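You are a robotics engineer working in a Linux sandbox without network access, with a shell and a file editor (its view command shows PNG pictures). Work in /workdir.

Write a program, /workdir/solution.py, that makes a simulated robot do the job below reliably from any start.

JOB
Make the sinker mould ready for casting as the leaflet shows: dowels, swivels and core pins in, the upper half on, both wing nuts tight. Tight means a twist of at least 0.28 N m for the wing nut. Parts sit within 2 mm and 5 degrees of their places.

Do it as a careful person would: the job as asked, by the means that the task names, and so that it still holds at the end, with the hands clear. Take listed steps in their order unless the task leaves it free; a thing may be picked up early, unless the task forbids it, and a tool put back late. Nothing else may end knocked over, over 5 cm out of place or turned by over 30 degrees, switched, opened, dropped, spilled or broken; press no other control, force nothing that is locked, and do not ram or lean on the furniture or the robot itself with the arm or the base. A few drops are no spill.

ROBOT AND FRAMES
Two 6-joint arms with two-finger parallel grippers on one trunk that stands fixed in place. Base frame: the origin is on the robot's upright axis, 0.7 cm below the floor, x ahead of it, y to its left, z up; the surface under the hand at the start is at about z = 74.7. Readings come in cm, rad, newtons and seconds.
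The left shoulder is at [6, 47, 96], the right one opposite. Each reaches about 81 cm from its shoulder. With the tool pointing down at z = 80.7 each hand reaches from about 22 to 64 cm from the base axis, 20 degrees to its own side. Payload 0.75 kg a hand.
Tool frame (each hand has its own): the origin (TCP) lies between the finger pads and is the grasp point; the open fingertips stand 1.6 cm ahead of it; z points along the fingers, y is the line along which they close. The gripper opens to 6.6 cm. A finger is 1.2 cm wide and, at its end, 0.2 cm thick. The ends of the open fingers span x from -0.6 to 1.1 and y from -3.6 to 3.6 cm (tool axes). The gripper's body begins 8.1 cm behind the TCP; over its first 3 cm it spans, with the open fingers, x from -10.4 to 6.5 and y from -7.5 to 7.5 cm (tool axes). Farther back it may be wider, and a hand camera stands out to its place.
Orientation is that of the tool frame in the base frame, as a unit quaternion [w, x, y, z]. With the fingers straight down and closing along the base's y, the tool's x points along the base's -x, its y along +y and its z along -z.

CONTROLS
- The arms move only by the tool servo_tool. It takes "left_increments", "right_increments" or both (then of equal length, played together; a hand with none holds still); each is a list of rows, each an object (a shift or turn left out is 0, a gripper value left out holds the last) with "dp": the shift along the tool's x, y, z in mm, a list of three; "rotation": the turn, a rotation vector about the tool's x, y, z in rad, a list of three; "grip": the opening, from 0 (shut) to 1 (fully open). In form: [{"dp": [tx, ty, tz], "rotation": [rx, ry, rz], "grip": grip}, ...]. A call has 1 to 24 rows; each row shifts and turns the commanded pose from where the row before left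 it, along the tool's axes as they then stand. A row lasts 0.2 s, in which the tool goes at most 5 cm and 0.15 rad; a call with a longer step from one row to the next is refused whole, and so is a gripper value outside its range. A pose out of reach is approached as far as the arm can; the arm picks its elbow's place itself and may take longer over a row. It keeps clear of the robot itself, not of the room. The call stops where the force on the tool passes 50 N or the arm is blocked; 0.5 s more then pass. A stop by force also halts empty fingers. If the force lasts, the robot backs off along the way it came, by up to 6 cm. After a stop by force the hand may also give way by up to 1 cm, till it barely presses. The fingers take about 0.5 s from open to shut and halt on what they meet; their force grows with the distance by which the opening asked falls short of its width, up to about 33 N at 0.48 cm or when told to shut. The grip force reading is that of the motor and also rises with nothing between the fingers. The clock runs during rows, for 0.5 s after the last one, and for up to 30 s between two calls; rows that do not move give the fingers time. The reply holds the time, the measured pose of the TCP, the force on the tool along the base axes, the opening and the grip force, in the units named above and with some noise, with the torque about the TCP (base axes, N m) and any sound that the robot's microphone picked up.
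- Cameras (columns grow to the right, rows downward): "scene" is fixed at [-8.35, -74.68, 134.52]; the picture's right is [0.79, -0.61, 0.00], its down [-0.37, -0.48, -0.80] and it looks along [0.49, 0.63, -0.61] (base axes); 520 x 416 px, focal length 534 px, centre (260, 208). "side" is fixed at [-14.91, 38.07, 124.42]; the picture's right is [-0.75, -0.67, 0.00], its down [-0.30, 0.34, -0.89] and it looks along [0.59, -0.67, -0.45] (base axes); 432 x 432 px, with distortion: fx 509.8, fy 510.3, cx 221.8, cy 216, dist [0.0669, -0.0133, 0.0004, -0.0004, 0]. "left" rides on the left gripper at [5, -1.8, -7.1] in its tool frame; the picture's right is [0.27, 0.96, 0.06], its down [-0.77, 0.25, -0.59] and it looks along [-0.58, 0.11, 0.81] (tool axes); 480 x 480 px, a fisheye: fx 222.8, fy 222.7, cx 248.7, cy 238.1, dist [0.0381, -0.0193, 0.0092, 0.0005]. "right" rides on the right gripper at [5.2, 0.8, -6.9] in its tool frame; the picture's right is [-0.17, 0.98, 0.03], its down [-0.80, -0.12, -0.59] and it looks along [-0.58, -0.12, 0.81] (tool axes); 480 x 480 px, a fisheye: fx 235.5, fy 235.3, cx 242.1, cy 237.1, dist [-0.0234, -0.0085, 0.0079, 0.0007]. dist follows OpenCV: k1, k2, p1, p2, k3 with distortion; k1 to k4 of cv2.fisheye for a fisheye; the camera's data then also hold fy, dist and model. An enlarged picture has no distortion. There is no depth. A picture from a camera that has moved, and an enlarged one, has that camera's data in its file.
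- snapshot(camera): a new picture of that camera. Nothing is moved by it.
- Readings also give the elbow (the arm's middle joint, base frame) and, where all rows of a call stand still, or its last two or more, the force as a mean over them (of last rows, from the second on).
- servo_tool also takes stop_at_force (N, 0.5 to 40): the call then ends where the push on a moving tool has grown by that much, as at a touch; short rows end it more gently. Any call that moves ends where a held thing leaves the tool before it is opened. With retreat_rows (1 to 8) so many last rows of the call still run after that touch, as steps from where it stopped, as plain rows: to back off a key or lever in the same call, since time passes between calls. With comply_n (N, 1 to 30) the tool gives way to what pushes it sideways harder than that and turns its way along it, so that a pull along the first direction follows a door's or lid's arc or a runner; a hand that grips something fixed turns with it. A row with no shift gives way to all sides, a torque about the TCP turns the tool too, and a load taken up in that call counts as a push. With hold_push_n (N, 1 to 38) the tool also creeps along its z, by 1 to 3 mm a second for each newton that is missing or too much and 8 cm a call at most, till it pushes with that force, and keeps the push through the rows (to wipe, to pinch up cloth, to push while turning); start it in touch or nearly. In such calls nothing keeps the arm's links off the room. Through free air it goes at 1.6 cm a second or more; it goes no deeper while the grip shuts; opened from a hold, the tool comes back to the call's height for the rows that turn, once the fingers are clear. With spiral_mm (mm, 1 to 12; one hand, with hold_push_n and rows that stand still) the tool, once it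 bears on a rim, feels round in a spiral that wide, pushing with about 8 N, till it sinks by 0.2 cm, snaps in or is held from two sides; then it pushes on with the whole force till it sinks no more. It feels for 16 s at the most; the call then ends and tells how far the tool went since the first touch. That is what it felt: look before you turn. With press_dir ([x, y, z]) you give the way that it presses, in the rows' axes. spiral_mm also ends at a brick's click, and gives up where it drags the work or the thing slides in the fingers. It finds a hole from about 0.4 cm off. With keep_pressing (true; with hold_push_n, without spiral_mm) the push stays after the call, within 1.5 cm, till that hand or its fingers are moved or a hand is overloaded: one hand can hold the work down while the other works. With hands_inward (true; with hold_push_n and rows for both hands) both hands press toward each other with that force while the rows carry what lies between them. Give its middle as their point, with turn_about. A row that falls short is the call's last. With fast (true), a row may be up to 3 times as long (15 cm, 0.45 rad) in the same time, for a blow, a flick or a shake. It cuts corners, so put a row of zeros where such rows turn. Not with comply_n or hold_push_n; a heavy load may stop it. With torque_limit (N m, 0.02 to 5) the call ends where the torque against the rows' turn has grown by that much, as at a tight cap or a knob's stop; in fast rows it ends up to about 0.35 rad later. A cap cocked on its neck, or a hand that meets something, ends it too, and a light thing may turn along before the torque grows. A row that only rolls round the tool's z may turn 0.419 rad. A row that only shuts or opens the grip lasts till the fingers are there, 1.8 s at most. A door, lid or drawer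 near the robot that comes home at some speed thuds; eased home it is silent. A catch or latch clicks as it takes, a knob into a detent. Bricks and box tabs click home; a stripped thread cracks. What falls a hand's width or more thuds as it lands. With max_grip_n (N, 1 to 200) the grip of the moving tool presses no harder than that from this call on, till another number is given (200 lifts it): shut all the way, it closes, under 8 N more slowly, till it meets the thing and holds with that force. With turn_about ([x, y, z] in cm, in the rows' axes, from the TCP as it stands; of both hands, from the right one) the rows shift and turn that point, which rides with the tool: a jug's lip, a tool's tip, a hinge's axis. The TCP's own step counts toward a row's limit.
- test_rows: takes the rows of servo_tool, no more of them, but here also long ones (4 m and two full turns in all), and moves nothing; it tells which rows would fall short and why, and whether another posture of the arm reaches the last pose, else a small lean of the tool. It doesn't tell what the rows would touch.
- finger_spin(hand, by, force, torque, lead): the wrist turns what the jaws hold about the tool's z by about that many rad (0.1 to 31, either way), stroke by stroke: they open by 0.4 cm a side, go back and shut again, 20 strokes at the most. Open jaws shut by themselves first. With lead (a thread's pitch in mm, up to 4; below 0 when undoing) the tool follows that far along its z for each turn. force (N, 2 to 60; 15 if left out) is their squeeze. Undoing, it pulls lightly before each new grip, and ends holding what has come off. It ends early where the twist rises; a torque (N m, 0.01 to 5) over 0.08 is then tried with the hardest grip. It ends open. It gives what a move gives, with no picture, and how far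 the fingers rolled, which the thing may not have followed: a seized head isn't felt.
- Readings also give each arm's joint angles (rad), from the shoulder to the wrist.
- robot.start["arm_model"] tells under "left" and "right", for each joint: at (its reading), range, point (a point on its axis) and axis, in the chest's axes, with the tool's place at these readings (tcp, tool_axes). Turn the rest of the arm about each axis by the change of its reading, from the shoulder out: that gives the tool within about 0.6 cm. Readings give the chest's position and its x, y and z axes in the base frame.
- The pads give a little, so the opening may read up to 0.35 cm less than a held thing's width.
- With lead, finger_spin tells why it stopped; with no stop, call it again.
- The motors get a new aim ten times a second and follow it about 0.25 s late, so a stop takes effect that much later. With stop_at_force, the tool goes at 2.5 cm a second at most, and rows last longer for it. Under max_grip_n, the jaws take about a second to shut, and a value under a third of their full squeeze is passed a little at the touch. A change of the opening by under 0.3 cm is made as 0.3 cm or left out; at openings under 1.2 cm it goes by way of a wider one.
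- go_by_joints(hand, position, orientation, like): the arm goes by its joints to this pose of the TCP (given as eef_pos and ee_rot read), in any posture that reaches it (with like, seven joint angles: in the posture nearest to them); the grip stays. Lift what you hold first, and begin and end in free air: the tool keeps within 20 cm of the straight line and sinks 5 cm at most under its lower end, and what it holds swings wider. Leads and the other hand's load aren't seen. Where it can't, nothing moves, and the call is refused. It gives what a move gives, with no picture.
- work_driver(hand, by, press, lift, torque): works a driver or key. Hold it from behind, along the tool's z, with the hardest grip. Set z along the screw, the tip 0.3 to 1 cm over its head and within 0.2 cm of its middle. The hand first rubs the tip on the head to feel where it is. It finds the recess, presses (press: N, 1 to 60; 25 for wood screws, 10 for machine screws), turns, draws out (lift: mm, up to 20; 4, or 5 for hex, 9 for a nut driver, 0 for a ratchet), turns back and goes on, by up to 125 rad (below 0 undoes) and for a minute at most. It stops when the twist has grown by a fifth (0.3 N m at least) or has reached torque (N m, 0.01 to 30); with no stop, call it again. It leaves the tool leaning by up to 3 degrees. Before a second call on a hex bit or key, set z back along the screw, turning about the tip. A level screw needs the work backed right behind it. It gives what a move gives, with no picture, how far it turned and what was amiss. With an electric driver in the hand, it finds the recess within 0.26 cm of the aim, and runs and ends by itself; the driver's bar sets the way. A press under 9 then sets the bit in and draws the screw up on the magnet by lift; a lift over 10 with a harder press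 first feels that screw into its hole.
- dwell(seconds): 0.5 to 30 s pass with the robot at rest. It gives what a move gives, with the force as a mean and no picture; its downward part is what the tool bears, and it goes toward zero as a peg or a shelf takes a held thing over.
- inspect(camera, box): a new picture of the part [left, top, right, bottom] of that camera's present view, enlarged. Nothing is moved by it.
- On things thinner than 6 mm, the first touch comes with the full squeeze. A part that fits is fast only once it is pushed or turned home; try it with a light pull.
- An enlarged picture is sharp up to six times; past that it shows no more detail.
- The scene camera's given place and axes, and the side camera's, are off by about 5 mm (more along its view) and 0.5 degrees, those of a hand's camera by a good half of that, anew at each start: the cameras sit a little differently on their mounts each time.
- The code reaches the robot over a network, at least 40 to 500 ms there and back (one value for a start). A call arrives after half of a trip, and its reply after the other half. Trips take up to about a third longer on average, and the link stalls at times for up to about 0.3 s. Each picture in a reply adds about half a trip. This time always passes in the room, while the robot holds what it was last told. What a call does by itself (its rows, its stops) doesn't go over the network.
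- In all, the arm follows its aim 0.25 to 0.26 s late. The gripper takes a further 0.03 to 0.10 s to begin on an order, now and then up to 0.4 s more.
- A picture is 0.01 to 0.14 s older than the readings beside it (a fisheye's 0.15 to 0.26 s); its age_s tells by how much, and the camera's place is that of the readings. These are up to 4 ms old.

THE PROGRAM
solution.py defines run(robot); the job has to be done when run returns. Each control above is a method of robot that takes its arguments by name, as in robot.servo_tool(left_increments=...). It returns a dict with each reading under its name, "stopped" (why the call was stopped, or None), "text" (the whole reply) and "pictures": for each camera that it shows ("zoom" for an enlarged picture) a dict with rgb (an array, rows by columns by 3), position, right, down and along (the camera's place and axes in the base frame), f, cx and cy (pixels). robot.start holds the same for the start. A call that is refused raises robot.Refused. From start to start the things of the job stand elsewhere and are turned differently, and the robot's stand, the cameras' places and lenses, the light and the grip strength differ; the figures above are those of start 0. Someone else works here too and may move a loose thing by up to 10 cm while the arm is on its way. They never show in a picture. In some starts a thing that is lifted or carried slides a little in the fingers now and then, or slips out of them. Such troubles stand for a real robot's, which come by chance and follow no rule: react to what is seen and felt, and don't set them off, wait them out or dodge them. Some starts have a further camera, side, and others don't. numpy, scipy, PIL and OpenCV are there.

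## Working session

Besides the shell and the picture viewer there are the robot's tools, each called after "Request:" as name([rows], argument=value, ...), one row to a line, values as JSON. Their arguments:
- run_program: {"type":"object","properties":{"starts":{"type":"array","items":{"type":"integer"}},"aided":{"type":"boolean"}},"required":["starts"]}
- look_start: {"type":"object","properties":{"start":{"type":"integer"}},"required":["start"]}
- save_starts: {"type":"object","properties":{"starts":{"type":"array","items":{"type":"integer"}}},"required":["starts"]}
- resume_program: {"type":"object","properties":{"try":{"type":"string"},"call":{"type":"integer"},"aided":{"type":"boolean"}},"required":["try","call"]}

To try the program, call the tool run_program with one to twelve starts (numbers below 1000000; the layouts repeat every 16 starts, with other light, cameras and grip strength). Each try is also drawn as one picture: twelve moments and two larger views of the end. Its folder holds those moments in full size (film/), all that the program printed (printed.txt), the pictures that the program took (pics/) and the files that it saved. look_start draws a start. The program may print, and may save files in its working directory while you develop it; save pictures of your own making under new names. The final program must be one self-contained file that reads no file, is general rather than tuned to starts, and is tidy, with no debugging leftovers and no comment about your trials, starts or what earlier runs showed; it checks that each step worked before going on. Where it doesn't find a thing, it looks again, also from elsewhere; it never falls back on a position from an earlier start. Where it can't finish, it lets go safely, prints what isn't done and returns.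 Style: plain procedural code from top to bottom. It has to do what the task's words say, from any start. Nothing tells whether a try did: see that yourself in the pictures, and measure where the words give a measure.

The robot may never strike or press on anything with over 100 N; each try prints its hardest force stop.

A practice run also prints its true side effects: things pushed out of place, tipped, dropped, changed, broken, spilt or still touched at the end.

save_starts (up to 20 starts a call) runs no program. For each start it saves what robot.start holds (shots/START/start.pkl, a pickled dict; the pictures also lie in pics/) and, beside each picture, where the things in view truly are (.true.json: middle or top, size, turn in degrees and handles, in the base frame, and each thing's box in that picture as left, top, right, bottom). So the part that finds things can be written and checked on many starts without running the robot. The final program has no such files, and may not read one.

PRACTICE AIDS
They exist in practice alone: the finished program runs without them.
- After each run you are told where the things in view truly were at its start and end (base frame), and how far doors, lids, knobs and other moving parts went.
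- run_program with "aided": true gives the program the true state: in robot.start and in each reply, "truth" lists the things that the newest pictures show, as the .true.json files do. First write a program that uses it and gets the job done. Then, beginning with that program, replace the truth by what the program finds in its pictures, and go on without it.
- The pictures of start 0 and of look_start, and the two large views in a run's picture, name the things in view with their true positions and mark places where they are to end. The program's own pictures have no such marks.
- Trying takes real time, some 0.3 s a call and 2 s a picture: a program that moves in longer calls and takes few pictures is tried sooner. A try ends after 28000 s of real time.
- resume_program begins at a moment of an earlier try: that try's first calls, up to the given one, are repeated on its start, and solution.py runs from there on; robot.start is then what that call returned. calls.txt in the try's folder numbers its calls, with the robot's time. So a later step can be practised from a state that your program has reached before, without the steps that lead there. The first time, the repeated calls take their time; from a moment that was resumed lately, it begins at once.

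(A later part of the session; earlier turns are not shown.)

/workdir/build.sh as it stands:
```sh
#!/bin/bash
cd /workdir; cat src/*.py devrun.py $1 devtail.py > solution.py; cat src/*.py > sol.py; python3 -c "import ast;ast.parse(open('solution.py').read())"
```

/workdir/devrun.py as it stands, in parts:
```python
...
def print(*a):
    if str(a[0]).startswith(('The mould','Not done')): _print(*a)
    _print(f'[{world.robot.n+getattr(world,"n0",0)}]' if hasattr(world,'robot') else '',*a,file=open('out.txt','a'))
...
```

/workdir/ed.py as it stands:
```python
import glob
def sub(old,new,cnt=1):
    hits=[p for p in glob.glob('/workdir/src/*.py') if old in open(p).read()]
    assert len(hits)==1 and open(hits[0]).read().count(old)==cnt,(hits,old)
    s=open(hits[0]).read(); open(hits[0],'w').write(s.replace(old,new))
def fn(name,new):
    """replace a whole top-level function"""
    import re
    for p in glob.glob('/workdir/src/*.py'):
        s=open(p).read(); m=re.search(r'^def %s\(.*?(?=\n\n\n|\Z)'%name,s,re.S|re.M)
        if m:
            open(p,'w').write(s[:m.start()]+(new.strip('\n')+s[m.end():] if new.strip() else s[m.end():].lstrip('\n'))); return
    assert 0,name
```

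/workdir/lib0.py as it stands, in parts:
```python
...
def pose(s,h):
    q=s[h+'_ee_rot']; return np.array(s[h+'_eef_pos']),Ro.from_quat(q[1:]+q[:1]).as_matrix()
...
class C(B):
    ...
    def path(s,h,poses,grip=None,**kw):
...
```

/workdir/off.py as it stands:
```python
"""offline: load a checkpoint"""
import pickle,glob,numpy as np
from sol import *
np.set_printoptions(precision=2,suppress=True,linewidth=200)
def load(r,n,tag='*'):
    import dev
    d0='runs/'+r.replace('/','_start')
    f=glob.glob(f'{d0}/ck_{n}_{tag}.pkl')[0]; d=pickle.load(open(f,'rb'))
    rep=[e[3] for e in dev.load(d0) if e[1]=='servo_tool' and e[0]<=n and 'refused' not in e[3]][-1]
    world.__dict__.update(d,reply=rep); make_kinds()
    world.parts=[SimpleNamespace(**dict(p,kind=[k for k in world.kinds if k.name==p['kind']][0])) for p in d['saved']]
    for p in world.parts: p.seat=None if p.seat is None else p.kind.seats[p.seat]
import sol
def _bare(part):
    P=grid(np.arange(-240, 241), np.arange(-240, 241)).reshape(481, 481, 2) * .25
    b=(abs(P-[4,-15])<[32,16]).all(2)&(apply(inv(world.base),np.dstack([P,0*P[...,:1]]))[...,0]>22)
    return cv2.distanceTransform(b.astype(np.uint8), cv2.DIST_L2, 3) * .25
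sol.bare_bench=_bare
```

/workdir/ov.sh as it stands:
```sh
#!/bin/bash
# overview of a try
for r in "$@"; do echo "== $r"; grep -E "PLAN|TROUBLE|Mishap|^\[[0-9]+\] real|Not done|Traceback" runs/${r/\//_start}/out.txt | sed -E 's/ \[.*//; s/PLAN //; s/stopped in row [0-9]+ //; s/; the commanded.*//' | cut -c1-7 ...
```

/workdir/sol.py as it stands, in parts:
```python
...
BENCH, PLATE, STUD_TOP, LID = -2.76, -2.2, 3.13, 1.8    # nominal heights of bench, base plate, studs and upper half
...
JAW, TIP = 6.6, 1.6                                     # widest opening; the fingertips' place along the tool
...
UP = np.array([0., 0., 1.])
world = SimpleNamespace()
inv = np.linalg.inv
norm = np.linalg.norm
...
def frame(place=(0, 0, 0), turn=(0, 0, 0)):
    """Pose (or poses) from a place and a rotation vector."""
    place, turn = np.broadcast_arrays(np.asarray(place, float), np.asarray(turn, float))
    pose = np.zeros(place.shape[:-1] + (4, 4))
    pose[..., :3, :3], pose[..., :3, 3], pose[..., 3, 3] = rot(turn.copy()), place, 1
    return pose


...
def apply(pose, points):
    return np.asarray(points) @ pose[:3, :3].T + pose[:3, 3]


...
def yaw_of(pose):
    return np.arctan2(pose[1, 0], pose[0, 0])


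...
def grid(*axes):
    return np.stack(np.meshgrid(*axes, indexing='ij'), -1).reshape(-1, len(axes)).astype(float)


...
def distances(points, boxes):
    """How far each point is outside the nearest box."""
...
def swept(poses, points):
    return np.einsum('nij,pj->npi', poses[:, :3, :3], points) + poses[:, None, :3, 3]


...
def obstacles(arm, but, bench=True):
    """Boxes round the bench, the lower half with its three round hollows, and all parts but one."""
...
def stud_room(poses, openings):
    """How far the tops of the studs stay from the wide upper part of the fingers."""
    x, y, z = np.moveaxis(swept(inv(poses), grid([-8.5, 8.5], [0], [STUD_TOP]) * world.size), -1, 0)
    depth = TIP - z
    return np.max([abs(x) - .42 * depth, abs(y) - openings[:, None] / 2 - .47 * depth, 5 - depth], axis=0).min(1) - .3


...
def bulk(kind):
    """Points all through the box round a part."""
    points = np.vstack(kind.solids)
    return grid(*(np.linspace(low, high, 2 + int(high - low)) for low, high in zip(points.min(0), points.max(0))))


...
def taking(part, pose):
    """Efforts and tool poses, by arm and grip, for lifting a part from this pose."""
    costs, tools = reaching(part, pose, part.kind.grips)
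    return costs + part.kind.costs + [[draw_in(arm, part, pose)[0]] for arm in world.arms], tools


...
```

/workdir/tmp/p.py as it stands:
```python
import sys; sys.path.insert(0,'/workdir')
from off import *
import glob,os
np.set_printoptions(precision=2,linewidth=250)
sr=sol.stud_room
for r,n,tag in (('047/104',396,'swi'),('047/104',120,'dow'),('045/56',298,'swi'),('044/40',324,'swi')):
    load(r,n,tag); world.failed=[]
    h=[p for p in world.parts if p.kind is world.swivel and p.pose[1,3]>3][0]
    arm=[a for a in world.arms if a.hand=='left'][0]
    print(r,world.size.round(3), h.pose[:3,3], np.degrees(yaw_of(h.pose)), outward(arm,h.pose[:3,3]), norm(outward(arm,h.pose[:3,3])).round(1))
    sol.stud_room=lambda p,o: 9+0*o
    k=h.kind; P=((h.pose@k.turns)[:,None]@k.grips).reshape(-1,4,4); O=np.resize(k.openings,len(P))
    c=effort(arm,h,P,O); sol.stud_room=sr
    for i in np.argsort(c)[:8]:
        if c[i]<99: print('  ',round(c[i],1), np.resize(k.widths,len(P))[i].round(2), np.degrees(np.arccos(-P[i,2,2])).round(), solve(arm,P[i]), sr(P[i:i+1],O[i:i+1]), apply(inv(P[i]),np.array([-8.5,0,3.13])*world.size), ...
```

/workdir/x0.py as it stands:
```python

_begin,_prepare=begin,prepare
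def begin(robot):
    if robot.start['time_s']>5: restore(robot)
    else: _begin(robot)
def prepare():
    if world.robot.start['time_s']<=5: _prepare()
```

```bash
cd /workdir && cat src/a_head.py src/b_arm.py src/e_room.py
```

```text
"""Make the sinker mould ready for casting.

Lengths are in cm and poses are 4 x 4 matrices.  The working frame is that of the lower mould half, which is screwed
to the bench: origin in the middle of its top face, x along it, y to its back, z up.  Both arms calibrate themselves
by looking at it.  Shapes are given at their nominal size; world.size is the measured factor on all of them.
"""
from contextlib import suppress
from types import SimpleNamespace

import cv2
import numpy as np
from scipy.optimize import least_squares, linear_sum_assignment
from scipy.spatial.transform import Rotation

BENCH, PLATE, STUD_TOP, LID = -2.76, -2.2, 3.13, 1.8    # nominal heights of bench, base plate, studs and upper half
CLUTTER = 1.5                                           # how high other things on the bench are taken to be
DOWEL_TOP = 1.6                                         # nominal height of a dowel that is home
JAW, TIP = 6.6, 1.6                                     # widest opening; the fingertips' place along the tool
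FIRST_TURN, TIGHT = 1., .55                             # rad that start a wing nut on its thread; N m that it is given
RELAY = 1.3                                             # effort of putting a part down and taking it anew
UP = np.array([0., 0., 1.])

world = SimpleNamespace()
inv = np.linalg.inv
norm = np.linalg.norm


class Trouble(Exception):
    """A step did not work out, and may be tried again."""


class Stuck(Exception):
    """The job cannot go on."""


# ---------------------------------------------------------------- poses

def rot(vector):
    return Rotation.from_rotvec(vector).as_matrix()


def rotvec(matrix):
    return Rotation.from_matrix(matrix[..., :3, :3]).as_rotvec()


def frame(place=(0, 0, 0), turn=(0, 0, 0)):
    """Pose (or poses) from a place and a rotation vector."""
    place, turn = np.broadcast_arrays(np.asarray(place, float), np.asarray(turn, float))
    pose = np.zeros(place.shape[:-1] + (4, 4))
    pose[..., :3, :3], pose[..., :3, 3], pose[..., 3, 3] = rot(turn.copy()), place, 1
    return pose


def spin(axis, angle):
    """Turn (or turns) about the x, y or z axis."""
    return frame(turn=np.multiply.outer(angle, np.eye(3)[axis]))


def raised(pose, height):
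    return frame(UP * height) @ pose


def apply(pose, points):
    return np.asarray(points) @ pose[:3, :3].T + pose[:3, 3]


def unit(vector):
    return vector / (norm(vector, axis=-1, keepdims=True) + 1e-12)


def yaw_of(pose):
    return np.arctan2(pose[1, 0], pose[0, 0])


def offset(pose, goal):
    """Shift and turn, in outer axes, that take a pose to the goal."""
    return np.r_[goal[:3, 3] - pose[:3, 3], rotvec(goal[:3, :3] @ pose[:3, :3].T)]


def nudged(pose, change):
    out = frame(turn=change[3:]) @ pose
    out[:3, 3] = pose[:3, 3] + change[:3]
    return out


def grid(*axes):
    return np.stack(np.meshgrid(*axes, indexing='ij'), -1).reshape(-1, len(axes)).astype(float)


# ---------------------------------------------------------------- arms

STIFFNESS = np.array([45, 280, 250, 130, 130, 10])      # N m per rad
JOINT_LOW = np.array([-2.9, -1.7, .52, -1.5, .35, -2.92])
JOINT_HIGH = np.array([2.9, 1.2, 2.6, 1.5, 2.12, 2.92])


def read_pose(reply, hand):
    pose = frame(reply[hand + '_eef_pos'])
    pose[:3, :3] = Rotation.from_quat(np.roll(reply[hand + '_ee_rot'], -1)).as_matrix()
    return pose


def camera_pose(picture):
    pose = frame(picture['position'])
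    pose[:3, :3] = rot(rotvec(np.array([picture['right'], picture['down'], picture['along']]).T))
    return pose


def make_arm(start, hand):
    model, lens = start['arm_model'][hand], start['pictures'][hand]
    shoulder, elbow, wrist = np.array(model['point'])[[1, 3, 5]]
    ahead = np.cross(model['axis'][1], UP)
    arm = SimpleNamespace(
        hand=hand, sign=np.sign(model['axis'][0][2]), shoulder=shoulder + start['chest position'],
        links=(norm(elbow - shoulder), norm(wrist - elbow), norm(model['tcp'] - wrist)),
        crank=np.arctan2((elbow - shoulder) @ ahead, (elbow - shoulder)[2]) - model['at'][1],
        lens=lens, mount=inv(read_pose(start, hand)) @ camera_pose(lens),
        zero=np.zeros(6), base=np.eye(4), mount_error=np.eye(4), sightings=[], heading=np.zeros(6), opening=JAW,
        lead=np.zeros(6), tare=0., held=None, focus=np.eye(4))
    arm.aim = joints_for(arm, read_pose(start, hand))
    return arm


def forward(arm, joints):
    """Tool pose (or poses) in the robot's base frame."""
    q = np.moveaxis(joints, -1, 0)
    upper, fore, tool = (frame(UP * length) for length in arm.links)
    return (frame(arm.shoulder) @ spin(2, arm.sign * q[0]) @ spin(1, q[1] + arm.crank) @ upper
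            @ spin(1, q[2] - arm.crank) @ fore @ spin(2, arm.sign * q[3]) @ spin(1, q[4])
            @ spin(2, arm.sign * q[5]) @ tool)


def joints_for(arm, pose):
    """Joint angles for a tool pose (or poses) in the base frame; the arm is straight where it is too short."""
    upper, fore, tool = arm.links
    wrist = pose[..., :3, 3] - tool * pose[..., :3, 2] - arm.shoulder
    swing = np.arctan2(wrist[..., 1], wrist[..., 0])
    bend = np.arccos(np.clip(((wrist ** 2).sum(-1) - upper ** 2 - fore ** 2) / (2 * upper * fore), -1, 1))
    lean = (np.arctan2(norm(wrist[..., :2], axis=-1), wrist[..., 2])
            - np.arctan2(fore * np.sin(bend), upper + fore * np.cos(bend)))
    rest = spin(1, -lean - bend) @ spin(2, -swing) @ pose
    return np.stack([arm.sign * swing, lean - arm.crank, bend + arm.crank,
                     arm.sign * np.arctan2(rest[..., 1, 2], rest[..., 0, 2]),
                     np.arccos(np.clip(rest[..., 2, 2], -1, 1)),
                     arm.sign * np.arctan2(rest[..., 2, 1], -rest[..., 2, 0])], -1)


def tool_at(arm, joints):
    """True tool pose at these joint readings."""
    return arm.base @ forward(arm, joints + arm.zero)


def solve(arm, pose):
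    """Joint readings at which the tool truly has this pose."""
    return joints_for(arm, inv(arm.base) @ pose) - arm.zero


def leeway(joints):
    """How far the joints are from their limits; below zero is out of reach."""
    return np.minimum(joints - JOINT_LOW, JOINT_HIGH - joints).min(-1)


def joints_now(arm):
    return np.delete(world.reply[arm.hand + '_joint angles'], 2)


def correction(arm):
    """Takes poses as the robot reads them to true ones."""
    return tool_at(arm, joints_now(arm)) @ inv(forward(arm, joints_now(arm)))


def tool_now(arm):
    return correction(arm) @ read_pose(world.reply, arm.hand)


def held_pose(arm):
    return tool_now(arm) @ arm.focus


def gap_now(arm):
    return world.reply[arm.hand + '_finger_gap']


def bearing(arm):
    """The upward force on the tool."""
    return world.reply[arm.hand + '_wrist_force'][2] - arm.tare


def outward(arm, point):
    """The level vector from the shoulder to a point."""
    return (point - apply(arm.base, arm.shoulder)) * [1, 1, 0]


def slack(arm):
    """Half the band, in rad, in which friction holds each joint; that of the shoulder grows with the reach."""
    return np.array([1.5, .25 * norm(outward(arm, tool_now(arm)[:3, 3])), 5.2, 2.3, 2.5, 2]) / 1000


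def jacobian(arm, focus):
    joints = joints_now(arm)
    here = tool_at(arm, joints) @ focus
    return np.array([offset(here, there) for there in tool_at(arm, joints + 1e-4 * np.eye(6)) @ focus]).T / 1e-4


def play(arm, aims, may_stall=False, **options):
    """Command one set of joint angles a row.  Tells whether the robot stopped short in a harmless way."""
    path = np.vstack([arm.aim, aims])
    lengths = norm(np.diff(forward(arm, path)[:, :3, 3], axis=0), axis=1)
    aims = np.vstack([np.linspace(a, b, 2 + int(length / 4.6))[1:] for a, b, length in zip(path, aims, lengths)])
    for first in range(0, len(aims), 24):
        path = np.vstack([arm.aim, aims[first:first + 24]])
        poses = forward(arm, path)
        rows = [{'dp': (step[:3, 3] * 10).tolist(), 'rotation': rotvec(step).tolist(), 'grip': arm.opening / JAW}
                for step in inv(poses[:-1]) @ poses[1:]]
        world.reply = world.robot.servo_tool(**{arm.hand + '_increments': rows}, **options)
        arm.aim, reason = path[-1], world.reply['stopped'] or ''
        if reason or 'out of reach' in world.reply['text']: print('STOP', reason, [l for l in world.reply['text'].split('\n') if 'reach' in l])  #DEV
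        if reason:
            arm.aim, arm.heading, arm.lead = joints_now(arm), np.zeros(6), np.zeros(6)
            if ('blocked' in reason or 'limit' in reason) and not may_stall or 'left the tool' in reason and arm.held:
                raise Trouble(reason)
            return True
    return False


def follow(arm, way, pace=3.5, rest=0, **options):
    """Move the joints through the readings in `way`, with a soft start and end.  A joint is commanded ahead by its
    friction while it is to move, and to the middle of its friction band while it is to stand.  What it trails by
    beyond that is noted whenever the tool is in free air."""
    way = np.vstack([joints_now(arm), way])
    fine = np.vstack([way[0]] + [np.linspace(a, b, 9)[1:] for a, b in zip(way, way[1:])])
    poses = forward(arm, fine + arm.lead)
    steps = inv(poses[:-1]) @ poses[1:]
    rows = np.r_[0, np.cumsum(np.maximum(norm(steps[:, :3, 3], axis=1) / pace, norm(rotvec(steps), axis=1) / .1))]
    speed = np.r_[.4, np.ones(int(rows[-1] + .2)), .4] if rows[-1] > .4 else np.ones(1)
    marks = np.cumsum(speed) / speed.sum() * rows[-1]
    joints = np.array([np.interp(marks, rows, column) for column in fine.T]).T
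    moving = np.clip(np.diff(joints, axis=0, prepend=way[:1]) / 1e-3, -1, 1)
    aims, arm.heading = joints + arm.lead + moving * slack(arm), moving[-1]
    stopped = play(arm, np.r_[aims, aims[[-1] * rest]], **options)
    if abs(bearing(arm)) < 3.5 or tool_now(arm)[2, 3] > 8:
        arm.lead = arm.aim - joints_now(arm) - arm.heading * slack(arm)
    return stopped


def glide(arm, goal, pace=1.5, rest=0, **options):
    """Move the tool in a straight line, as far as the joints go."""
    here = tool_now(arm)
    way = np.array([solve(arm, nudged(here, offset(here, goal) * part)) for part in np.linspace(0, 1, 7)])
    way = np.clip(way[1:] + joints_now(arm) - way[0], JOINT_LOW - .07, JOINT_HIGH + .05)
    return follow(arm, way, pace, rest, **options)


def nudge(arm, error, allowed, focus):
    """Work off a small error of the pose with the wrist, and with no more of the sticky big joints than needed."""
    slope, wanted, weights = jacobian(arm, focus) / allowed[:, None], error / allowed, np.array([8, 8, 1, 1, 1, 1])
    for free in sorted(grid(*[[0, 1]] * 3, *[[1]] * 3), key=sum):
        change = np.linalg.lstsq(slope * free * weights[:, None], wanted * weights, rcond=1e-9)[0]
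        if abs(wanted - slope @ change).max() < .9:
            break
    follow(arm, np.maximum(joints_now(arm) + .7 * change, JOINT_LOW - .1), rest=4)


def settle(arm, goal, across, height, tilt=.02, yaw=.02, focus=np.eye(4), tries=14):
    """Correct the pose of `focus`, a frame that rides with the tool, until it is this near the goal; `across` may be
    given for x and y apart.  A tool that bears on something goes no lower."""
    allowed = np.r_[across * np.ones(2), height, tilt, tilt, yaw]
    for attempt in range(tries):
        error = offset(tool_now(arm) @ focus, goal)
        if bearing(arm) > 3.8 and attempt > 2 and -.2 < error[2] < -height:
            goal, error[2] = raised(goal, -error[2]), -.01
        if bearing(arm) > 7:
            error[2] = max(error[2], .08 * (bearing(arm) - 7))
        print('   settle', error[:3], np.degrees(error[3:]).round(1), bearing(arm))  #DEV
        if max(norm((error / allowed)[:2]), *abs(error / allowed)) < 1 + .05 * attempt:
            return True
        if bearing(arm) > 4 and -height < error[2] < 0:
            error[2] = .03
        nudge(arm, error, allowed, focus)
    return False


def give(arm, force, focus):
    """How far the joints have to be commanded on for `focus` to push with this force (or forces)."""
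    return force @ jacobian(arm, focus)[:3] / 100 / STIFFNESS


def press(arm, goal, force, focus):
    """Aim `focus` at the goal and press it straight down.  Gives its pose; the push stays on."""
    joints = joints_now(arm) + solve(arm, goal @ inv(focus)) - solve(arm, tool_now(arm)) + arm.lead
    extra = give(arm, -force * UP, focus)
    aim = np.minimum(joints + extra + np.clip(extra, -slack(arm), slack(arm)), JOINT_HIGH + arm.lead + .015)
    play(arm, np.linspace(arm.aim, aim, 4 + int(abs(force - bearing(arm)) / 3))[1:], may_stall=True)
    print('   press', force, offset(goal, tool_now(arm) @ focus)[:3], (tool_now(arm) @ focus)[2, 3].round(3), world.reply[arm.hand + '_wrist_force'])  #DEV
    return tool_now(arm) @ focus


def sway(arm, force, focus):
    """Add a level push to and fro to the one that is on, so that what is pressed does not wedge."""
    pushes = np.outer(force * np.sin(np.linspace(0, 2 * np.pi, 25)[1:]), unit(outward(arm, tool_now(arm)[:3, 3])))
    print('   sway', (tool_now(arm) @ focus)[:3, 3], world.reply[arm.hand + '_wrist_force'])  #DEV
    return play(arm, arm.aim + give(arm, pushes, focus), may_stall=True)


def ease(arm):
    """Take off any push."""
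    arm.heading = np.zeros(6)
    play(arm, np.linspace(arm.aim, joints_now(arm) + arm.lead, 5)[1:])


def rub(arm, goals, force, focus, pace=.12):
    """Take `focus` through these poses while it presses down."""
    way = joints_now(arm) + solve(arm, goals @ inv(focus)) - solve(arm, tool_now(arm))
    follow(arm, np.minimum(way + give(arm, -force * UP, focus), JOINT_HIGH), pace)
    print('   rub', offset(goals[-1], tool_now(arm) @ focus), (tool_now(arm) @ focus)[2, 3].round(3), world.reply[arm.hand + '_wrist_force'])  #DEV


def roll(arm, angle, pace=.4, **options):
    """Turn the tool about its z, with the last joint alone."""
    parts = np.linspace(0, 1, 2 + int(abs(angle) / pace))[1:]
    return play(arm, arm.aim + np.outer(parts, [0, 0, 0, 0, 0, arm.sign * angle]), **options)


def set_jaws(arm, opening):
    arm.opening = float(np.clip(opening, 0, JAW))
    play(arm, arm.aim[None])


# ---------------------------------------------------------------- keeping clear of things

def box(pose, low, high):
    return inv(pose @ frame(np.add(low, high) / 2)), np.subtract(high, low) / 2


def boxes_of(part):
    return [box(part.pose, solid.min(0), solid.max(0)) for solid in part.kind.solids]


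def distances(points, boxes):
    """How far each point is outside the nearest box."""
    nearest = np.full(points.shape[:-1], 99.)
    for inward, half in boxes:
        beyond = abs(apply(inward, points)) - half
        nearest = np.minimum(nearest, norm(np.maximum(beyond, 0), axis=-1) + np.minimum(beyond.max(-1), 0))
    return nearest


def swept(poses, points):
    return np.einsum('nij,pj->npi', poses[:, :3, :3], points) + poses[:, None, :3, 3]


def finger(opening, side, depths, across=2):
    """Points on a finger, in tool axes, at these distances from its tip; it tapers toward the tip."""
    depth, wide, thick = grid(depths, np.linspace(0, 1, 2 * across - 1), np.linspace(0, 1, across)).T
    return np.c_[-.17 - .46 * depth + wide * (1.04 + .66 * depth),
                 side * (opening / 2 + thick * np.minimum(.15 + .47 * depth, 3)), TIP - depth]


BODY = np.r_[grid([-10.4, -4.5, 2.5], np.linspace(-7.5, 7.5, 9), [-7.7]),
             grid([4.5, 6.5], np.linspace(-3, 3, 5), [-7.8]),
             grid([-10.4, 6.5], [-7.5, 7.5], [-11.1]), grid([-4, 4], [-4, 4], [-16, -23])]


def gripper(opening, depths=(0, 3, 6), across=2):
    return np.r_[BODY, finger(opening, 1, depths, across), finger(opening, -1, depths, across)]


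def walls(arm):
    """The robot's own stand, with the distance that it keeps from it, and the leaflet."""
    return ([box(arm.base, [-50, -80, 0], [17.6, 80, 90])]
            + [box(pose @ spin(0, 1.1), [-21, 0, -15], [21, 29.7, 0]) for pose in world.leaflet])


def corners(kind, pose, margin=0.):
    points = np.vstack(kind.solids)
    return apply(pose, points + margin * unit(points - points.mean(0)))


def headroom(arm, joints):
    """How far the open hand stays from all that is on the bench, for each set of joint angles."""
    points = swept(tool_at(arm, joints), gripper(JAW))
    return np.minimum(points[..., 2] - STUD_TOP - .5, distances(points, walls(arm))).min(1)


def travel(arm, goal, rest=0):
    """Take the empty hand to these joint angles, on an arc that is just high enough."""
    parts = np.linspace(0, 1, 17)[:, None]
    straight = joints_now(arm) + parts * (goal - joints_now(arm))
    ends = np.minimum(headroom(arm, straight[[0, -1]]), 3) - .3
    needed = np.minimum(ends[0] + 12 * parts, ends[1] + 12 * (1 - parts)).clip(max=3).ravel()
    bows = grid([0], [0, -.1, -.2, -.35, -.55, -.8], [0, -.25, .25, -.5, .5], [0], [0, -.4, .4], [0])
    best = -np.inf, straight
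    for bow in sorted(bows, key=norm):
        way = straight + np.sin(np.pi * parts) * bow
        room = (headroom(arm, way) - needed).min()
        if leeway(way).min() >= min(0, leeway(straight).min()) and room > best[0]:
            best = room, way
        if best[0] >= 0:
            break
    arm.aim, arm.lead = arm.aim - arm.lead, np.zeros(6)
    follow(arm, best[1][1:], rest=rest)
```

```bash
cd /workdir && python3 tmp/p.py; cat src/f_calib.py | sed -n 1,200p
```

```text
047/104 0.957 [-4.55  7.91 -2.23] 72.6386493541865 [37.95 58.29 -0.  ] 69.5
   10.8 4.2 36.0 [ 0.68  1.16  0.8  -0.22  0.6  -2.6 ] [-0.4] [-3.92 -1.07 -7.98] 0.5
047/104 0.957 [-4.55  7.91 -2.23] 72.6386493541865 [37.95 58.29 -0.  ] 69.5
   10.8 4.2 36.0 [ 0.68  1.16  0.8  -0.22  0.6  -2.6 ] [-0.4] [-3.92 -1.07 -7.98] 0.5
045/56 0.959 [-4.55  7.93 -2.23] 72.670031232035 [38.   58.28 -0.  ] 69.6
   11.5 4.21 36.0 [ 0.68  1.16  0.8  -0.23  0.61 -2.61] [-0.38] [-3.94 -1.12 -7.99] 0.45
044/40 0.958 [-4.52  7.95 -2.23] 72.72177738754753 [38.04 58.2  -0.  ] 69.5
   10.8 4.21 36.0 [ 0.68  1.16  0.8  -0.23  0.6  -2.6 ] [-0.37] [-3.97 -1.1  -8.  ] 0.45
# ---------------------------------------------------------------- finding the mould and calibrating the arms on it

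MOULD_CORNERS = np.r_[grid([-11.6, 11.6], [-5.8, 3.2], [PLATE]), grid([-9.8, 9.8], [-2.8, 2.8], [0])]
PARKED = np.array([0, -.3, 2.1, 0, 1.2, 0])
SIGHT = unit(np.array([-.12, 0, 1]))                    # a line of sight that the fingers leave free, in tool axes


def viewpoints(arm, target, ranges):
    """Joint readings from which the hand camera sees the target, with the slant and the azimuth of each view."""
    slant, azimuth, twist, distance = grid(np.radians(np.arange(0, 61, 10)), np.radians(np.arange(0, 360, 20)),
                                           np.radians(np.arange(0, 360, 30)), ranges).T
    poses = (frame(target) @ spin(2, azimuth) @ spin(1, slant) @ frame(distance[:, None] * UP)
             @ spin(2, twist - azimuth) @ spin(1, np.pi - np.arcsin(SIGHT[0])) @ frame(-arm.mount[:3, 3]))
    joints = solve(arm, poses)
    good = (leeway(joints) > .05) & ((poses[:, 1, 3] < 3) | bool(world.leaflet))
    good[good] = headroom(arm, joints[good]) > 2.5
    return joints[good], slant[good], azimuth[good]


def go_look(arm, target, distance, slanted=0., lengthwise=False):
    """Bring the hand camera to about this distance from the target, by as small a move as may be; if asked, so that
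    it looks along the mould."""
    joints, slant, azimuth = viewpoints(arm, target, [distance])
    if not len(joints):
        return False
    make_way(arm)
    arm.opening = JAW
    costs = abs(slant - slanted) * (1 + lengthwise) + lengthwise * abs(np.sin(azimuth))
    travel(arm, joints[np.argmin(costs + .15 * norm(joints - joints_now(arm), axis=1))], 4)
    return True


def park(arm):
    if abs(joints_now(arm) - PARKED).max() > .1:
        travel(arm, PARKED)


def make_way(arm):
    """Take the other arm aside."""
    for other in world.arms:
        if other is not arm:
            park(other)


def arms_for(point):
    """Both arms, the nearer one first."""
    return sorted(world.arms, key=lambda arm: norm(outward(arm, point)))


def spot_mould(view, turns, radius):
    """Pose of the lower half in a picture, searched round the origin; None if it does not show."""
    poses = [frame(-view.pose[:3, 3] * farther) @ spin(2, turn)
             for farther in (0, -.05, .05, -.1, .1) for turn in np.radians(turns)]
    pose, share = spot(view, mould_outline, poses, radius, .25, [3, 3, 3, .2, .2, .2], 5)
    return pose if share > .72 else None


def find_mould():
    """Look over the bench until the lower half shows, and make it the working frame."""
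    between = np.mean([tool_now(arm)[1, 3] for arm in world.arms])
    for ahead, aside in ((48, 0), (48, -18), (48, 18), (36, 0), (58, 0), (48, -36), (48, 36)):
        target = frame([ahead, between + aside, 77], [0, 0, -np.pi / 2])
        for arm in world.arms:
            arm.base = inv(target)
        arm = arms_for(np.zeros(3))[0]
        if go_look(arm, np.zeros(3), 36):
            view = look(arm, grid([-24, 24], [-15, 15], [0]))
            pose = spot_mould(view, np.arange(-40, 41, 4), 16)
            if pose is not None:
                world.base = inv(target @ frame(pose[:3, 3], UP * yaw_of(pose)))
                for arm in world.arms:
                    arm.base = world.base
                return
    raise Trouble('the lower half is nowhere to be seen')


def set_errors(values):
    """Take on these errors of the parts' size and of each arm, given in units of how large they tend to be."""
    world.errors, world.size = values, 1 + .06 * values[0]
    for arm, own in zip(world.arms, values[1:].reshape(2, 18)):
        arm.zero = own[:6] * [.02, .012, .012, .05, .03, .05]
        arm.mount_error = frame(own[6:9] * .3, own[9:12] * .006)
        arm.base = frame(own[12:15] * 3, own[15:] * [.006, .006, .1]) @ world.base


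def fit_errors():
    """Find the errors that best explain all sightings of the lower half."""
    def misfit(values):
        set_errors(values)
        parts = [values]
        for arm in world.arms:
            if arm.sightings:
                joints, mounts, seen = (np.array(column) for column in zip(*arm.sightings))
                seen[:, :3, 3] *= world.size
                poses = tool_at(arm, joints) @ mounts @ arm.mount_error @ seen
                miss = np.c_[poses[:, :3, 3] / .04, rotvec(poses) / .003]
                parts.append((miss / (1 + (miss ** 2).sum(1, keepdims=True) / 25) ** .25).ravel())
        return np.concatenate(parts)
    set_errors(least_squares(misfit, world.errors, method='lm', max_nfev=500, ftol=1e-4).x)


def add_sighting(arm, view, pose):
    seen = inv(view.pose) @ pose
    seen[:3, 3] /= world.size
    arm.sightings.append((joints_now(arm), inv(forward(arm, joints_now(arm))) @ view.read, seen))
    fit_errors()


def calibrate(arm):
    """Look at the lower half from postures that differ as much as they can."""
    make_way(arm)
    visited = [joints_now(arm)]
    while len(arm.sightings) < 11:
        if len(visited) > 22:
            raise Trouble(f'the {arm.hand} hand camera does not make out the lower half')
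        known = len(arm.sightings) > 2
        joints, slant, _ = viewpoints(arm, np.array([0, -1, 0]), [17, 23, 30, 38] if known else [30, 38])
        novelty = norm((joints[:, None] - visited) * [3, 2, 1.5, 1.5, 1.5, .6], axis=2).min(1)
        visited.append(joints[np.argmax(np.minimum(novelty, 9 if known else .8) - slant ** 2
                                        - .1 * norm(joints - visited[-1], axis=1))])
        travel(arm, visited[-1], 6)
        view = look(arm, MOULD_CORNERS * world.size, 6 if known else 25)
        pose = spot_mould(view, [0] if known else np.arange(-9, 10, 3), 3 if known else 8)
        if pose is not None:
            print('sight', arm.hand, offset(np.eye(4), pose).round(3), round(world.size, 4))  #DEV
            add_sighting(arm, view, pose)


def find_leaflet():
    """Note where the leaflet leans behind the mould, to keep the hands off it and its pictures out of the search."""
    view = look(close_in(np.array([0., 10, 0]), 38, .45), grid([-34, 34], [2, 24], [BENCH]))
    turns = spin(2, np.radians(np.arange(-24, 25, 1.5)))
    pose, share = max((spot(view, leaflet_outline, frame([x, 13, BENCH * world.size]) @ turns, 8, .3,
                            [3, 3, .01, .01, .001, .2]) for x in (-8, 8)), key=lambda found: found[1])
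    print('leaflet', pose[:2, 3], yaw_of(pose), share)  #DEV
    if share > .6:
        world.leaflet = [pose]


def begin(robot):
    world.__dict__.clear()
    world.__dict__.update(robot=robot, reply=robot.start, size=1., errors=np.zeros(37), leaflet=[], parts=[], failed=[],
                          arms=[make_arm(robot.start, hand) for hand in ('left', 'right')])
```

```bash
cd /workdir && cat src/e_room.py; ./ov.sh 047/104 | tail -40
```

```text
# ---------------------------------------------------------------- keeping clear of things

def box(pose, low, high):
    return inv(pose @ frame(np.add(low, high) / 2)), np.subtract(high, low) / 2


def boxes_of(part):
    return [box(part.pose, solid.min(0), solid.max(0)) for solid in part.kind.solids]


def distances(points, boxes):
    """How far each point is outside the nearest box."""
    nearest = np.full(points.shape[:-1], 99.)
    for inward, half in boxes:
        beyond = abs(apply(inward, points)) - half
        nearest = np.minimum(nearest, norm(np.maximum(beyond, 0), axis=-1) + np.minimum(beyond.max(-1), 0))
    return nearest


def swept(poses, points):
    return np.einsum('nij,pj->npi', poses[:, :3, :3], points) + poses[:, None, :3, 3]


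def finger(opening, side, depths, across=2):
    """Points on a finger, in tool axes, at these distances from its tip; it tapers toward the tip."""
    depth, wide, thick = grid(depths, np.linspace(0, 1, 2 * across - 1), np.linspace(0, 1, across)).T
    return np.c_[-.17 - .46 * depth + wide * (1.04 + .66 * depth),
                 side * (opening / 2 + thick * np.minimum(.15 + .47 * depth, 3)), TIP - depth]


BODY = np.r_[grid([-10.4, -4.5, 2.5], np.linspace(-7.5, 7.5, 9), [-7.7]),
             grid([4.5, 6.5], np.linspace(-3, 3, 5), [-7.8]),
             grid([-10.4, 6.5], [-7.5, 7.5], [-11.1]), grid([-4, 4], [-4, 4], [-16, -23])]


def gripper(opening, depths=(0, 3, 6), across=2):
    return np.r_[BODY, finger(opening, 1, depths, across), finger(opening, -1, depths, across)]


def walls(arm):
    """The robot's own stand, with the distance that it keeps from it, and the leaflet."""
    return ([box(arm.base, [-50, -80, 0], [17.6, 80, 90])]
            + [box(pose @ spin(0, 1.1), [-21, 0, -15], [21, 29.7, 0]) for pose in world.leaflet])


def corners(kind, pose, margin=0.):
    points = np.vstack(kind.solids)
    return apply(pose, points + margin * unit(points - points.mean(0)))


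def headroom(arm, joints):
    """How far the open hand stays from all that is on the bench, for each set of joint angles."""
    points = swept(tool_at(arm, joints), gripper(JAW))
    return np.minimum(points[..., 2] - STUD_TOP - .5, distances(points, walls(arm))).min(1)


def travel(arm, goal, rest=0):
    """Take the empty hand to these joint angles, on an arc that is just high enough."""
    parts = np.linspace(0, 1, 17)[:, None]
    straight = joints_now(arm) + parts * (goal - joints_now(arm))
    ends = np.minimum(headroom(arm, straight[[0, -1]]), 3) - .3
    needed = np.minimum(ends[0] + 12 * parts, ends[1] + 12 * (1 - parts)).clip(max=3).ravel()
    bows = grid([0], [0, -.1, -.2, -.35, -.55, -.8], [0, -.25, .25, -.5, .5], [0], [0, -.4, .4], [0])
    best = -np.inf, straight
    for bow in sorted(bows, key=norm):
        way = straight + np.sin(np.pi * parts) * bow
        room = (headroom(arm, way) - needed).min()
        if leeway(way).min() >= min(0, leeway(straight).min()) and room > best[0]:
            best = room, way
        if best[0] >= 0:
            break
    arm.aim, arm.lead = arm.aim - arm.lead, np.zeros(6)
    follow(arm, best[1][1:], rest=rest)


== 047/104
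[120] dowel left 0.19 final 0.75 | [239] dowel right 0.19 final 0.75 | [302] swivel right 0.29 final 4.2 | [333] swivel left 0.32 final 4.2 | [365] swivel left 0.59 final 4.2 | [400] Mishap: no hand can bring the swivel to its place | (x2) [574] Not done: no loose swivel is to be seen | [575] real 1012 cpu 69 | 
```

```bash
cd /workdir && ls -d runs/04[3-7]_* | tr '\n' ' '; echo; ls runs/044_start40 | head -30; cat tplan.py | head -60; cat lays.py | head -40
```

```text
runs/043_start15 runs/044_start35 runs/044_start36 runs/044_start38 runs/044_start40 runs/044_start42 runs/044_start43 runs/044_start44 runs/044_start45 runs/044_start46 runs/044_start47 runs/044_start49 runs/044_start53 runs/045_start48 runs/045_start50 runs/045_start51 runs/045_start52 runs/045_start54 runs/045_start55 runs/045_start56 runs/045_start57 runs/045_start60 runs/045_start62 runs/045_start63 runs/045_start76 runs/046_start100 runs/046_start101 runs/046_start102 runs/046_start103 runs/046_start104 runs/046_start105 runs/046_start106 runs/046_start107 runs/046_start108 runs/046_start109 runs/046_start110 runs/046_start111 runs/047_start104 runs/047_start108 
calls.txt
ck_123_dow.pkl
ck_152_dow.pkl
ck_176_dow.pkl
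ck_231_dow.pkl
ck_258_swi.pkl
ck_288_swi.pkl
ck_292_swi.pkl
ck_320_swi.pkl
ck_324_swi.pkl
ck_356_swi.pkl
ck_361_cor.pkl
ck_385_cor.pkl
ck_389_cor.pkl
ck_415_cor.pkl
ck_422_swi.pkl
ck_422_upp.pkl
ck_427_swi.pkl
ck_433_swi.pkl
ck_438_cor.pkl
ck_443_cor.pkl
ck_478_swi.pkl
ck_478_upp.pkl
ck_483_swi.pkl
ck_489_swi.pkl
ck_494_cor.pkl
ck_499_cor.pkl
ck_538_upp.pkl
ck_541_win.pkl
ck_574_win.pkl
from dv import *
import json,time
LAY=pickle.load(open('layouts.pkl','rb'))
def setup(i):
    load_ck(i); make_kinds(); P,parts,cl=LAY[i]
    world.leaflet=[box(P@spin(0,1.1),[-21,0,-15],[21,29.7,0])]
    world.parts=[SimpleNamespace(kind=[k for k in world.kinds if k.name==n][0],pose=Q) for n,Q in parts]
    for p in world.parts: p.pose=frame([*p.pose[:2,3],(PLATE if p.pose[2,3]>-1*world.size else BENCH)*world.size],UP*yaw_of(p.pose))@p.kind.rests[0]
    world.clutter=np.vstack([apply(Q,grid([-3,0,3],[-1.5,1.5],[0]))[:,:2] for n,Q in cl])
if __name__=='__main__':
  for i in map(int,sys.argv[1:] or range(16)):
    setup(i); t=time.time(); out=[]
    print('first',[(p.kind.name,round(c,1)) for p in world.parts for c in [(list(table(p,[[p.pose]],p.kind.openings))[0]+p.kind.costs).min()] if c>1])
    for k in world.kinds:
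        ps=[p for p in world.parts if p.kind is k]; ps.sort(key=lambda p:p.pose[0,3])
        for p,seat in zip(ps,sorted(k.seats,key=lambda s:s[0,3])):
            o=k.name[0]
            for leg in range(4):
                l=plan(p,seat)
                if l.cost>99: o+='(INF)'; break
                g=[j for j in range(len(k.grips)) if (k.grips[j]==l.hold).all()][0]
                o+='%s%s%d/%.1f'%(l.arm.hand[0].upper(),'%.1f:'%(l.opening/world.size),round(np.degrees(np.arccos(-l.start[2,2]))),l.cost)
                if l.final: break
                p.pose=l.end@inv(l.hold); o+='>'
                if k is world.pin: p.pose=frame(p.pose[:3,3],UP*np.arctan2(-p.pose[0,1],p.pose[1,1]))
            out.append(o); p.pose=seat
    print(i,' '.join(out),round(time.time()-t,1))
import glob,re,numpy as np,sys
V=lambda l,k=2:np.array(l.split('[')[k].split(']')[0].split(),float)
for kind in ('swivel','core pin'):
  print(kind,'hand,width: release x,y,z > sits x,y,z')
  for d in sorted(glob.glob(f'runs/{sys.argv[1]}_*')):
    T=open(d+'/out.txt').read().split('\n'); o=[]; rel=None
    for i,l in enumerate(T):
        if 'PLAN' in l: w=l.split('[')[1].split(); tag=w[-4][0]+w[-1]
        if ' release ' in l: rel=V(l)
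        if ' sits ' in l:
            if kind in l and rel is not None:
                e=V(l); f=lambda v:','.join('%.0f'%(x*100) for x in v[:3])
                o.append(f"{tag} {f(rel)}>{f(e)}"+(' R%.1f'%e[4] if abs(e[4])>.13 and kind=='swivel' else ''))
            rel=None
    print(d.split('start')[1],' | '.join(o))
```

```bash
cd /workdir && cat > tmp/e.py <<'EOF'
import sys; sys.path.insert(0,'/workdir')
from ed import *
fn('stud_room','''def stud_room(poses, openings):
    """How far the tops of the studs stay from the wide upper part of the fingers."""
    x, y, z = np.moveaxis(swept(inv(poses), grid([-8.5, 8.5], [0], [STUD_TOP]) * world.size), -1, 0)
    depth = np.minimum(TIP - z, 7.8)
    return np.max([abs(x) - .42 * depth, abs(y) - openings[:, None] / 2 - .47 * depth, 5 - depth], axis=0).min(1) - .3
''')
EOF
python3 tmp/e.py && ./build.sh x0.py && python3 tmp/p.py
cat > tmp/mc.py <<'EOF'
import sys; sys.path.insert(0,'/workdir')
from off import *
import glob,os,re
runs={}
for d in sorted(glob.glob('runs/04[45]_*')):
    s=int(d.split('start')[1]); cks=sorted(int(re.findall(r'ck_(\d+)_',f)[0]) for f in glob.glob(d+'/ck_*_dow.pkl'))
    if cks: runs[s%16]=(d[5:].replace('_start','/'),cks[0])
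pickle.dump(runs,open('tmp/runs16.pkl','wb'))
for i in sorted(runs):
    load(*runs[i],'dow')
    print(i, 'size',round(world.size,3),'mould at',inv(world.base)[:2,3],round(np.degrees(yaw_of(inv(world.base)))+90), len(world.parts),' '.join('%s(%.0f,%.0f)%.1f'%(p.kind.name[0],*p.pose[:2,3],taking(p,p.pose)[0].min()) for p in world.parts))
EOF
python3 tmp/mc.py
```

```text
047/104 0.957 [-4.55  7.91 -2.23] 72.6386493541865 [37.95 58.29 -0.  ] 69.5
   10.8 4.2 36.0 [ 0.68  1.16  0.8  -0.22  0.6  -2.6 ] [0.34] [-3.92 -1.07 -7.98] 0.5
047/104 0.957 [-4.55  7.91 -2.23] 72.6386493541865 [37.95 58.29 -0.  ] 69.5
   10.8 4.2 36.0 [ 0.68  1.16  0.8  -0.22  0.6  -2.6 ] [0.34] [-3.92 -1.07 -7.98] 0.5
045/56 0.959 [-4.55  7.93 -2.23] 72.670031232035 [38.   58.28 -0.  ] 69.6
   11.5 4.21 36.0 [ 0.68  1.16  0.8  -0.23  0.61 -2.61] [0.37] [-3.94 -1.12 -7.99] 0.45
044/40 0.958 [-4.52  7.95 -2.23] 72.72177738754753 [38.04 58.2  -0.  ] 69.5
   10.8 4.21 36.0 [ 0.68  1.16  0.8  -0.23  0.6  -2.6 ] [0.39] [-3.97 -1.1  -8.  ] 0.45
0 size 0.938 mould at [ 45.75 -12.65] -2 10 w(1,-13)0.0 s(13,-1)0.0 s(-4,-14)0.0 s(-15,-8)0.0 d(-8,-14)0.0 c(18,-7)0.0 w(29,-8)0.0 d(31,1)0.0 u(-20,-8)0.0 c(33,-10)0.0
1 size 0.979 mould at [43.31  6.  ] 1 10 s(-2,-9)0.0 s(-8,-12)0.0 c(21,-9)0.0 w(16,-12)0.0 d(23,-6)0.0 s(-3,9)0.1 u(-23,3)0.0 d(-19,-14)0.0 w(32,-1)0.0 c(32,7)0.0
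2 size 1.064 mould at [49.34  1.93] 3 10 w(-2,-12)0.0 s(3,-14)0.0 w(-4,-7)0.6 s(-14,-15)0.0 s(15,-18)0.0 d(-0,-16)0.0 d(-1,11)0.6 c(16,-3)0.0 c(27,-16)0.0 u(-25,0)0.0
3 size 0.982 mould at [56.22  1.8 ] -5 10 w(14,-13)0.0 d(10,-1)0.2 s(-11,-12)0.0 s(-15,1)0.1 d(-4,-12)0.0 w(8,-15)0.0 c(20,-6)0.0 s(-15,-21)0.0 u(-26,-8)0.0 c(29,14)1.5
4 size 1.009 mould at [48.53 -7.25] 3 10 c(5,-14)0.0 w(1,-7)0.2 d(5,-3)0.1 w(-8,-8)0.1 s(24,-3)0.0 c(-4,-18)0.0 d(-13,-22)0.0 s(17,-15)0.0 u(-20,-8)0.1 s(2,6)0.8
5 size 0.951 mould at [49.86  1.51] 2 10 c(10,-12)0.0 d(3,-10)0.0 d(13,-4)0.0 u(-19,-5)0.0 s(1,-22)0.0 w(-3,-18)0.0 s(-13,-18)0.0 w(-12,4)0.2 s(-4,9)0.3 c(30,-15)0.0
6 size 1.034 mould at [ 53.45 -11.25] -16 10 c(-1,-12)0.0 d(5,-11)0.0 u(-19,-12)0.9 c(11,-16)0.0 w(11,-21)0.0 w(0,-23)0.0 s(10,7)0.1 s(16,-22)0.0 s(22,13)0.0 d(16,11)0.0
7 size 1.059 mould at [ 48.09 -23.84] -14 10 c(-3,-12)0.0 w(-10,-10)0.0 s(5,-17)0.0 s(31,-1)0.0 d(16,-12)0.0 s(-15,-20)0.0 w(-10,9)0.4 u(-26,-8)2.0 c(39,-5)0.0 d(4,-3)0.1
8 size 0.959 mould at [53.4  -1.46] -8 10 s(9,-13)0.0 d(-2,-12)0.0 d(6,-13)0.0 s(-9,-14)0.0 c(22,-8)0.0 w(15,-3)0.0 w(17,-9)0.0 s(-5,8)11.9 c(20,-19)0.0 u(-23,3)0.6
9 size 0.967 mould at [38.42  9.82] 13 10 c(-2,-16)0.4 w(12,-19)0.6 s(7,10)0.2 s(25,-10)0.0 d(17,-12)0.0 d(-4,11)0.0 c(25,-20)0.0 w(31,8)0.0 u(-26,-8)0.3 s(32,-11)0.0
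10 size 0.924 mould at [50.82  2.53] -10 10 w(14,-9)0.0 s(3,-12)0.0 w(-10,-13)0.0 s(-5,-8)0.0 d(-6,-4)0.0 c(-1,-19)0.0 s(-7,5)2.3 d(21,-22)0.0 u(-22,-5)0.0 c(27,-8)0.0
11 size 1.047 mould at [39.79 13.84] 12 10 d(14,-9)0.0 d(-2,-5)0.0 w(-10,-8)0.0 w(5,5)0.6 s(19,-4)0.0 s(15,-17)0.0 u(-21,3)0.0 s(-22,-12)0.2 c(36,-5)0.0 c(32,4)0.0
12 size 0.992 mould at [55.62 -3.85] -9 9 w(-14,-13)0.0 d(11,-22)0.0 s(2,6)3.7 c(18,-7)0.0 c(30,-13)0.0 d(29,2)0.0 w(-7,6)4.1 s(14,9)0.4 u(-22,-7)0.3
13 size 0.962 mould at [39.57  4.51] 9 10 d(12,-9)0.0 d(-2,-9)0.0 c(5,-19)0.1 s(4,10)0.3 w(19,-8)0.0 s(25,-5)0.0 s(18,-4)0.0 u(-6,-16)0.7 w(-5,7)0.0 c(35,-14)0.0
14 size 1.078 mould at [51.27 -1.45] -2 10 w(2,-11)0.0 d(13,-0)0.0 s(-9,-12)0.0 s(2,-19)0.0 w(15,-7)0.0 s(16,-14)0.0 d(30,-12)0.0 c(-5,5)5.1 u(-25,4)1.2 c(28,-4)0.0
15 size 1.023 mould at [44.04  3.52] -5 10 d(1,-7)0.0 d(2,-15)0.0 s(-11,-8)0.3 w(6,4)2.8 c(18,-7)0.0 s(15,-13)0.0 s(-15,-17)0.0 w(-9,7)0.1 c(31,5)0.0 u(-22,1)0.0
```

```bash
cd /workdir && cat > tmp/mc2.py <<'EOF'
import sys; sys.path.insert(0,'/workdir')
from off import *
import time
runs=pickle.load(open('tmp/runs16.pkl','rb'))
rng=np.random.default_rng(0); res=[]
t=time.time()
for i in sorted(runs):
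    load(*runs[i],'dow'); world.failed=[]; world.parts=[p for p in world.parts if p.kind is world.lid]
    o=[]
    for kind in (world.dowel,world.swivel,world.swivel,world.pin,world.nut):
        n=0
        while n<8:
            pose=frame([rng.uniform(-12,12),rng.uniform(4,11),BENCH*world.size],UP*rng.uniform(0,7))@kind.rests[0]
            pts=apply(pose,bulk(kind))
            if pts[:,1].min()<3.2*world.size+.5 or distances(pts,obstacles(world.arms[0],None,False)).min()<.5: continue
            if norm(apply(inv(world.base),pose[:3,3])[:2])>64: 
                n+=.02; continue
            n+=1
            p=SimpleNamespace(kind=kind,pose=pose,seat=None)
            c=taking(p,pose)[0].min(); res.append((i,kind.name,pose,c))
            if c>99: o.append('%s(%.0f,%.0f,%.0f)'%(kind.name[0],*pose[:2,3],np.degrees(yaw_of(pose))))
    print(i,inv(world.base)[:2,3],len(o),' '.join(o),flush=True)
pickle.dump(res,open('tmp/mc2.pkl','wb'))
for k in ('dowel','swivel','core pin','wing nut'):
    c=np.array([r[3] for r in res if r[1]==k]); print(k,len(c),(c>99).mean().round(3),((c>8)&(c<99)).mean().round(3))
print(time.time()-t)
EOF
python3 tmp/mc2.py
```

```text
0 [ 45.75 -12.65] 0 
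1 [43.31  6.  ] 0 
2 [49.34  1.93] 0 
3 [56.22  1.8 ] 16 d(2,8,-26) s(-5,6,-99) s(4,8,-108) s(-3,7,87) s(-3,6,113) s(-2,5,-94) s(1,7,89) s(6,5,99) s(7,7,-8) s(-4,7,-162) s(-3,6,118) c(-3,5,-54) c(-1,6,-65) c(2,6,-65) w(3,7,75) w(0,8,-3)
4 [48.53 -7.25] 0 
5 [49.86  1.51] 0 
6 [ 53.45 -11.25] 2 s(-10,7,124) s(-9,7,-72)
7 [ 48.09 -23.84] 0 
8 [53.4  -1.46] 3 s(-0,10,-88) s(-0,10,-161) c(-4,6,39)
9 [38.42  9.82] 0 
10 [50.82  2.53] 0 
11 [39.79 13.84] 0 
12 [55.62 -3.85] 5 s(-2,6,-82) s(-6,6,-137) s(-8,6,163) c(-5,7,-23) c(-2,7,114)
13 [39.57  4.51] 0 
14 [51.27 -1.45] 3 s(-1,10,151) s(-1,6,89) s(2,6,115)
15 [44.04  3.52] 0 
dowel 128 0.008 0.0
swivel 256 0.078 0.023
core pin 128 0.047 0.031
wing nut 128 0.016 0.016
74.52931070327759
```

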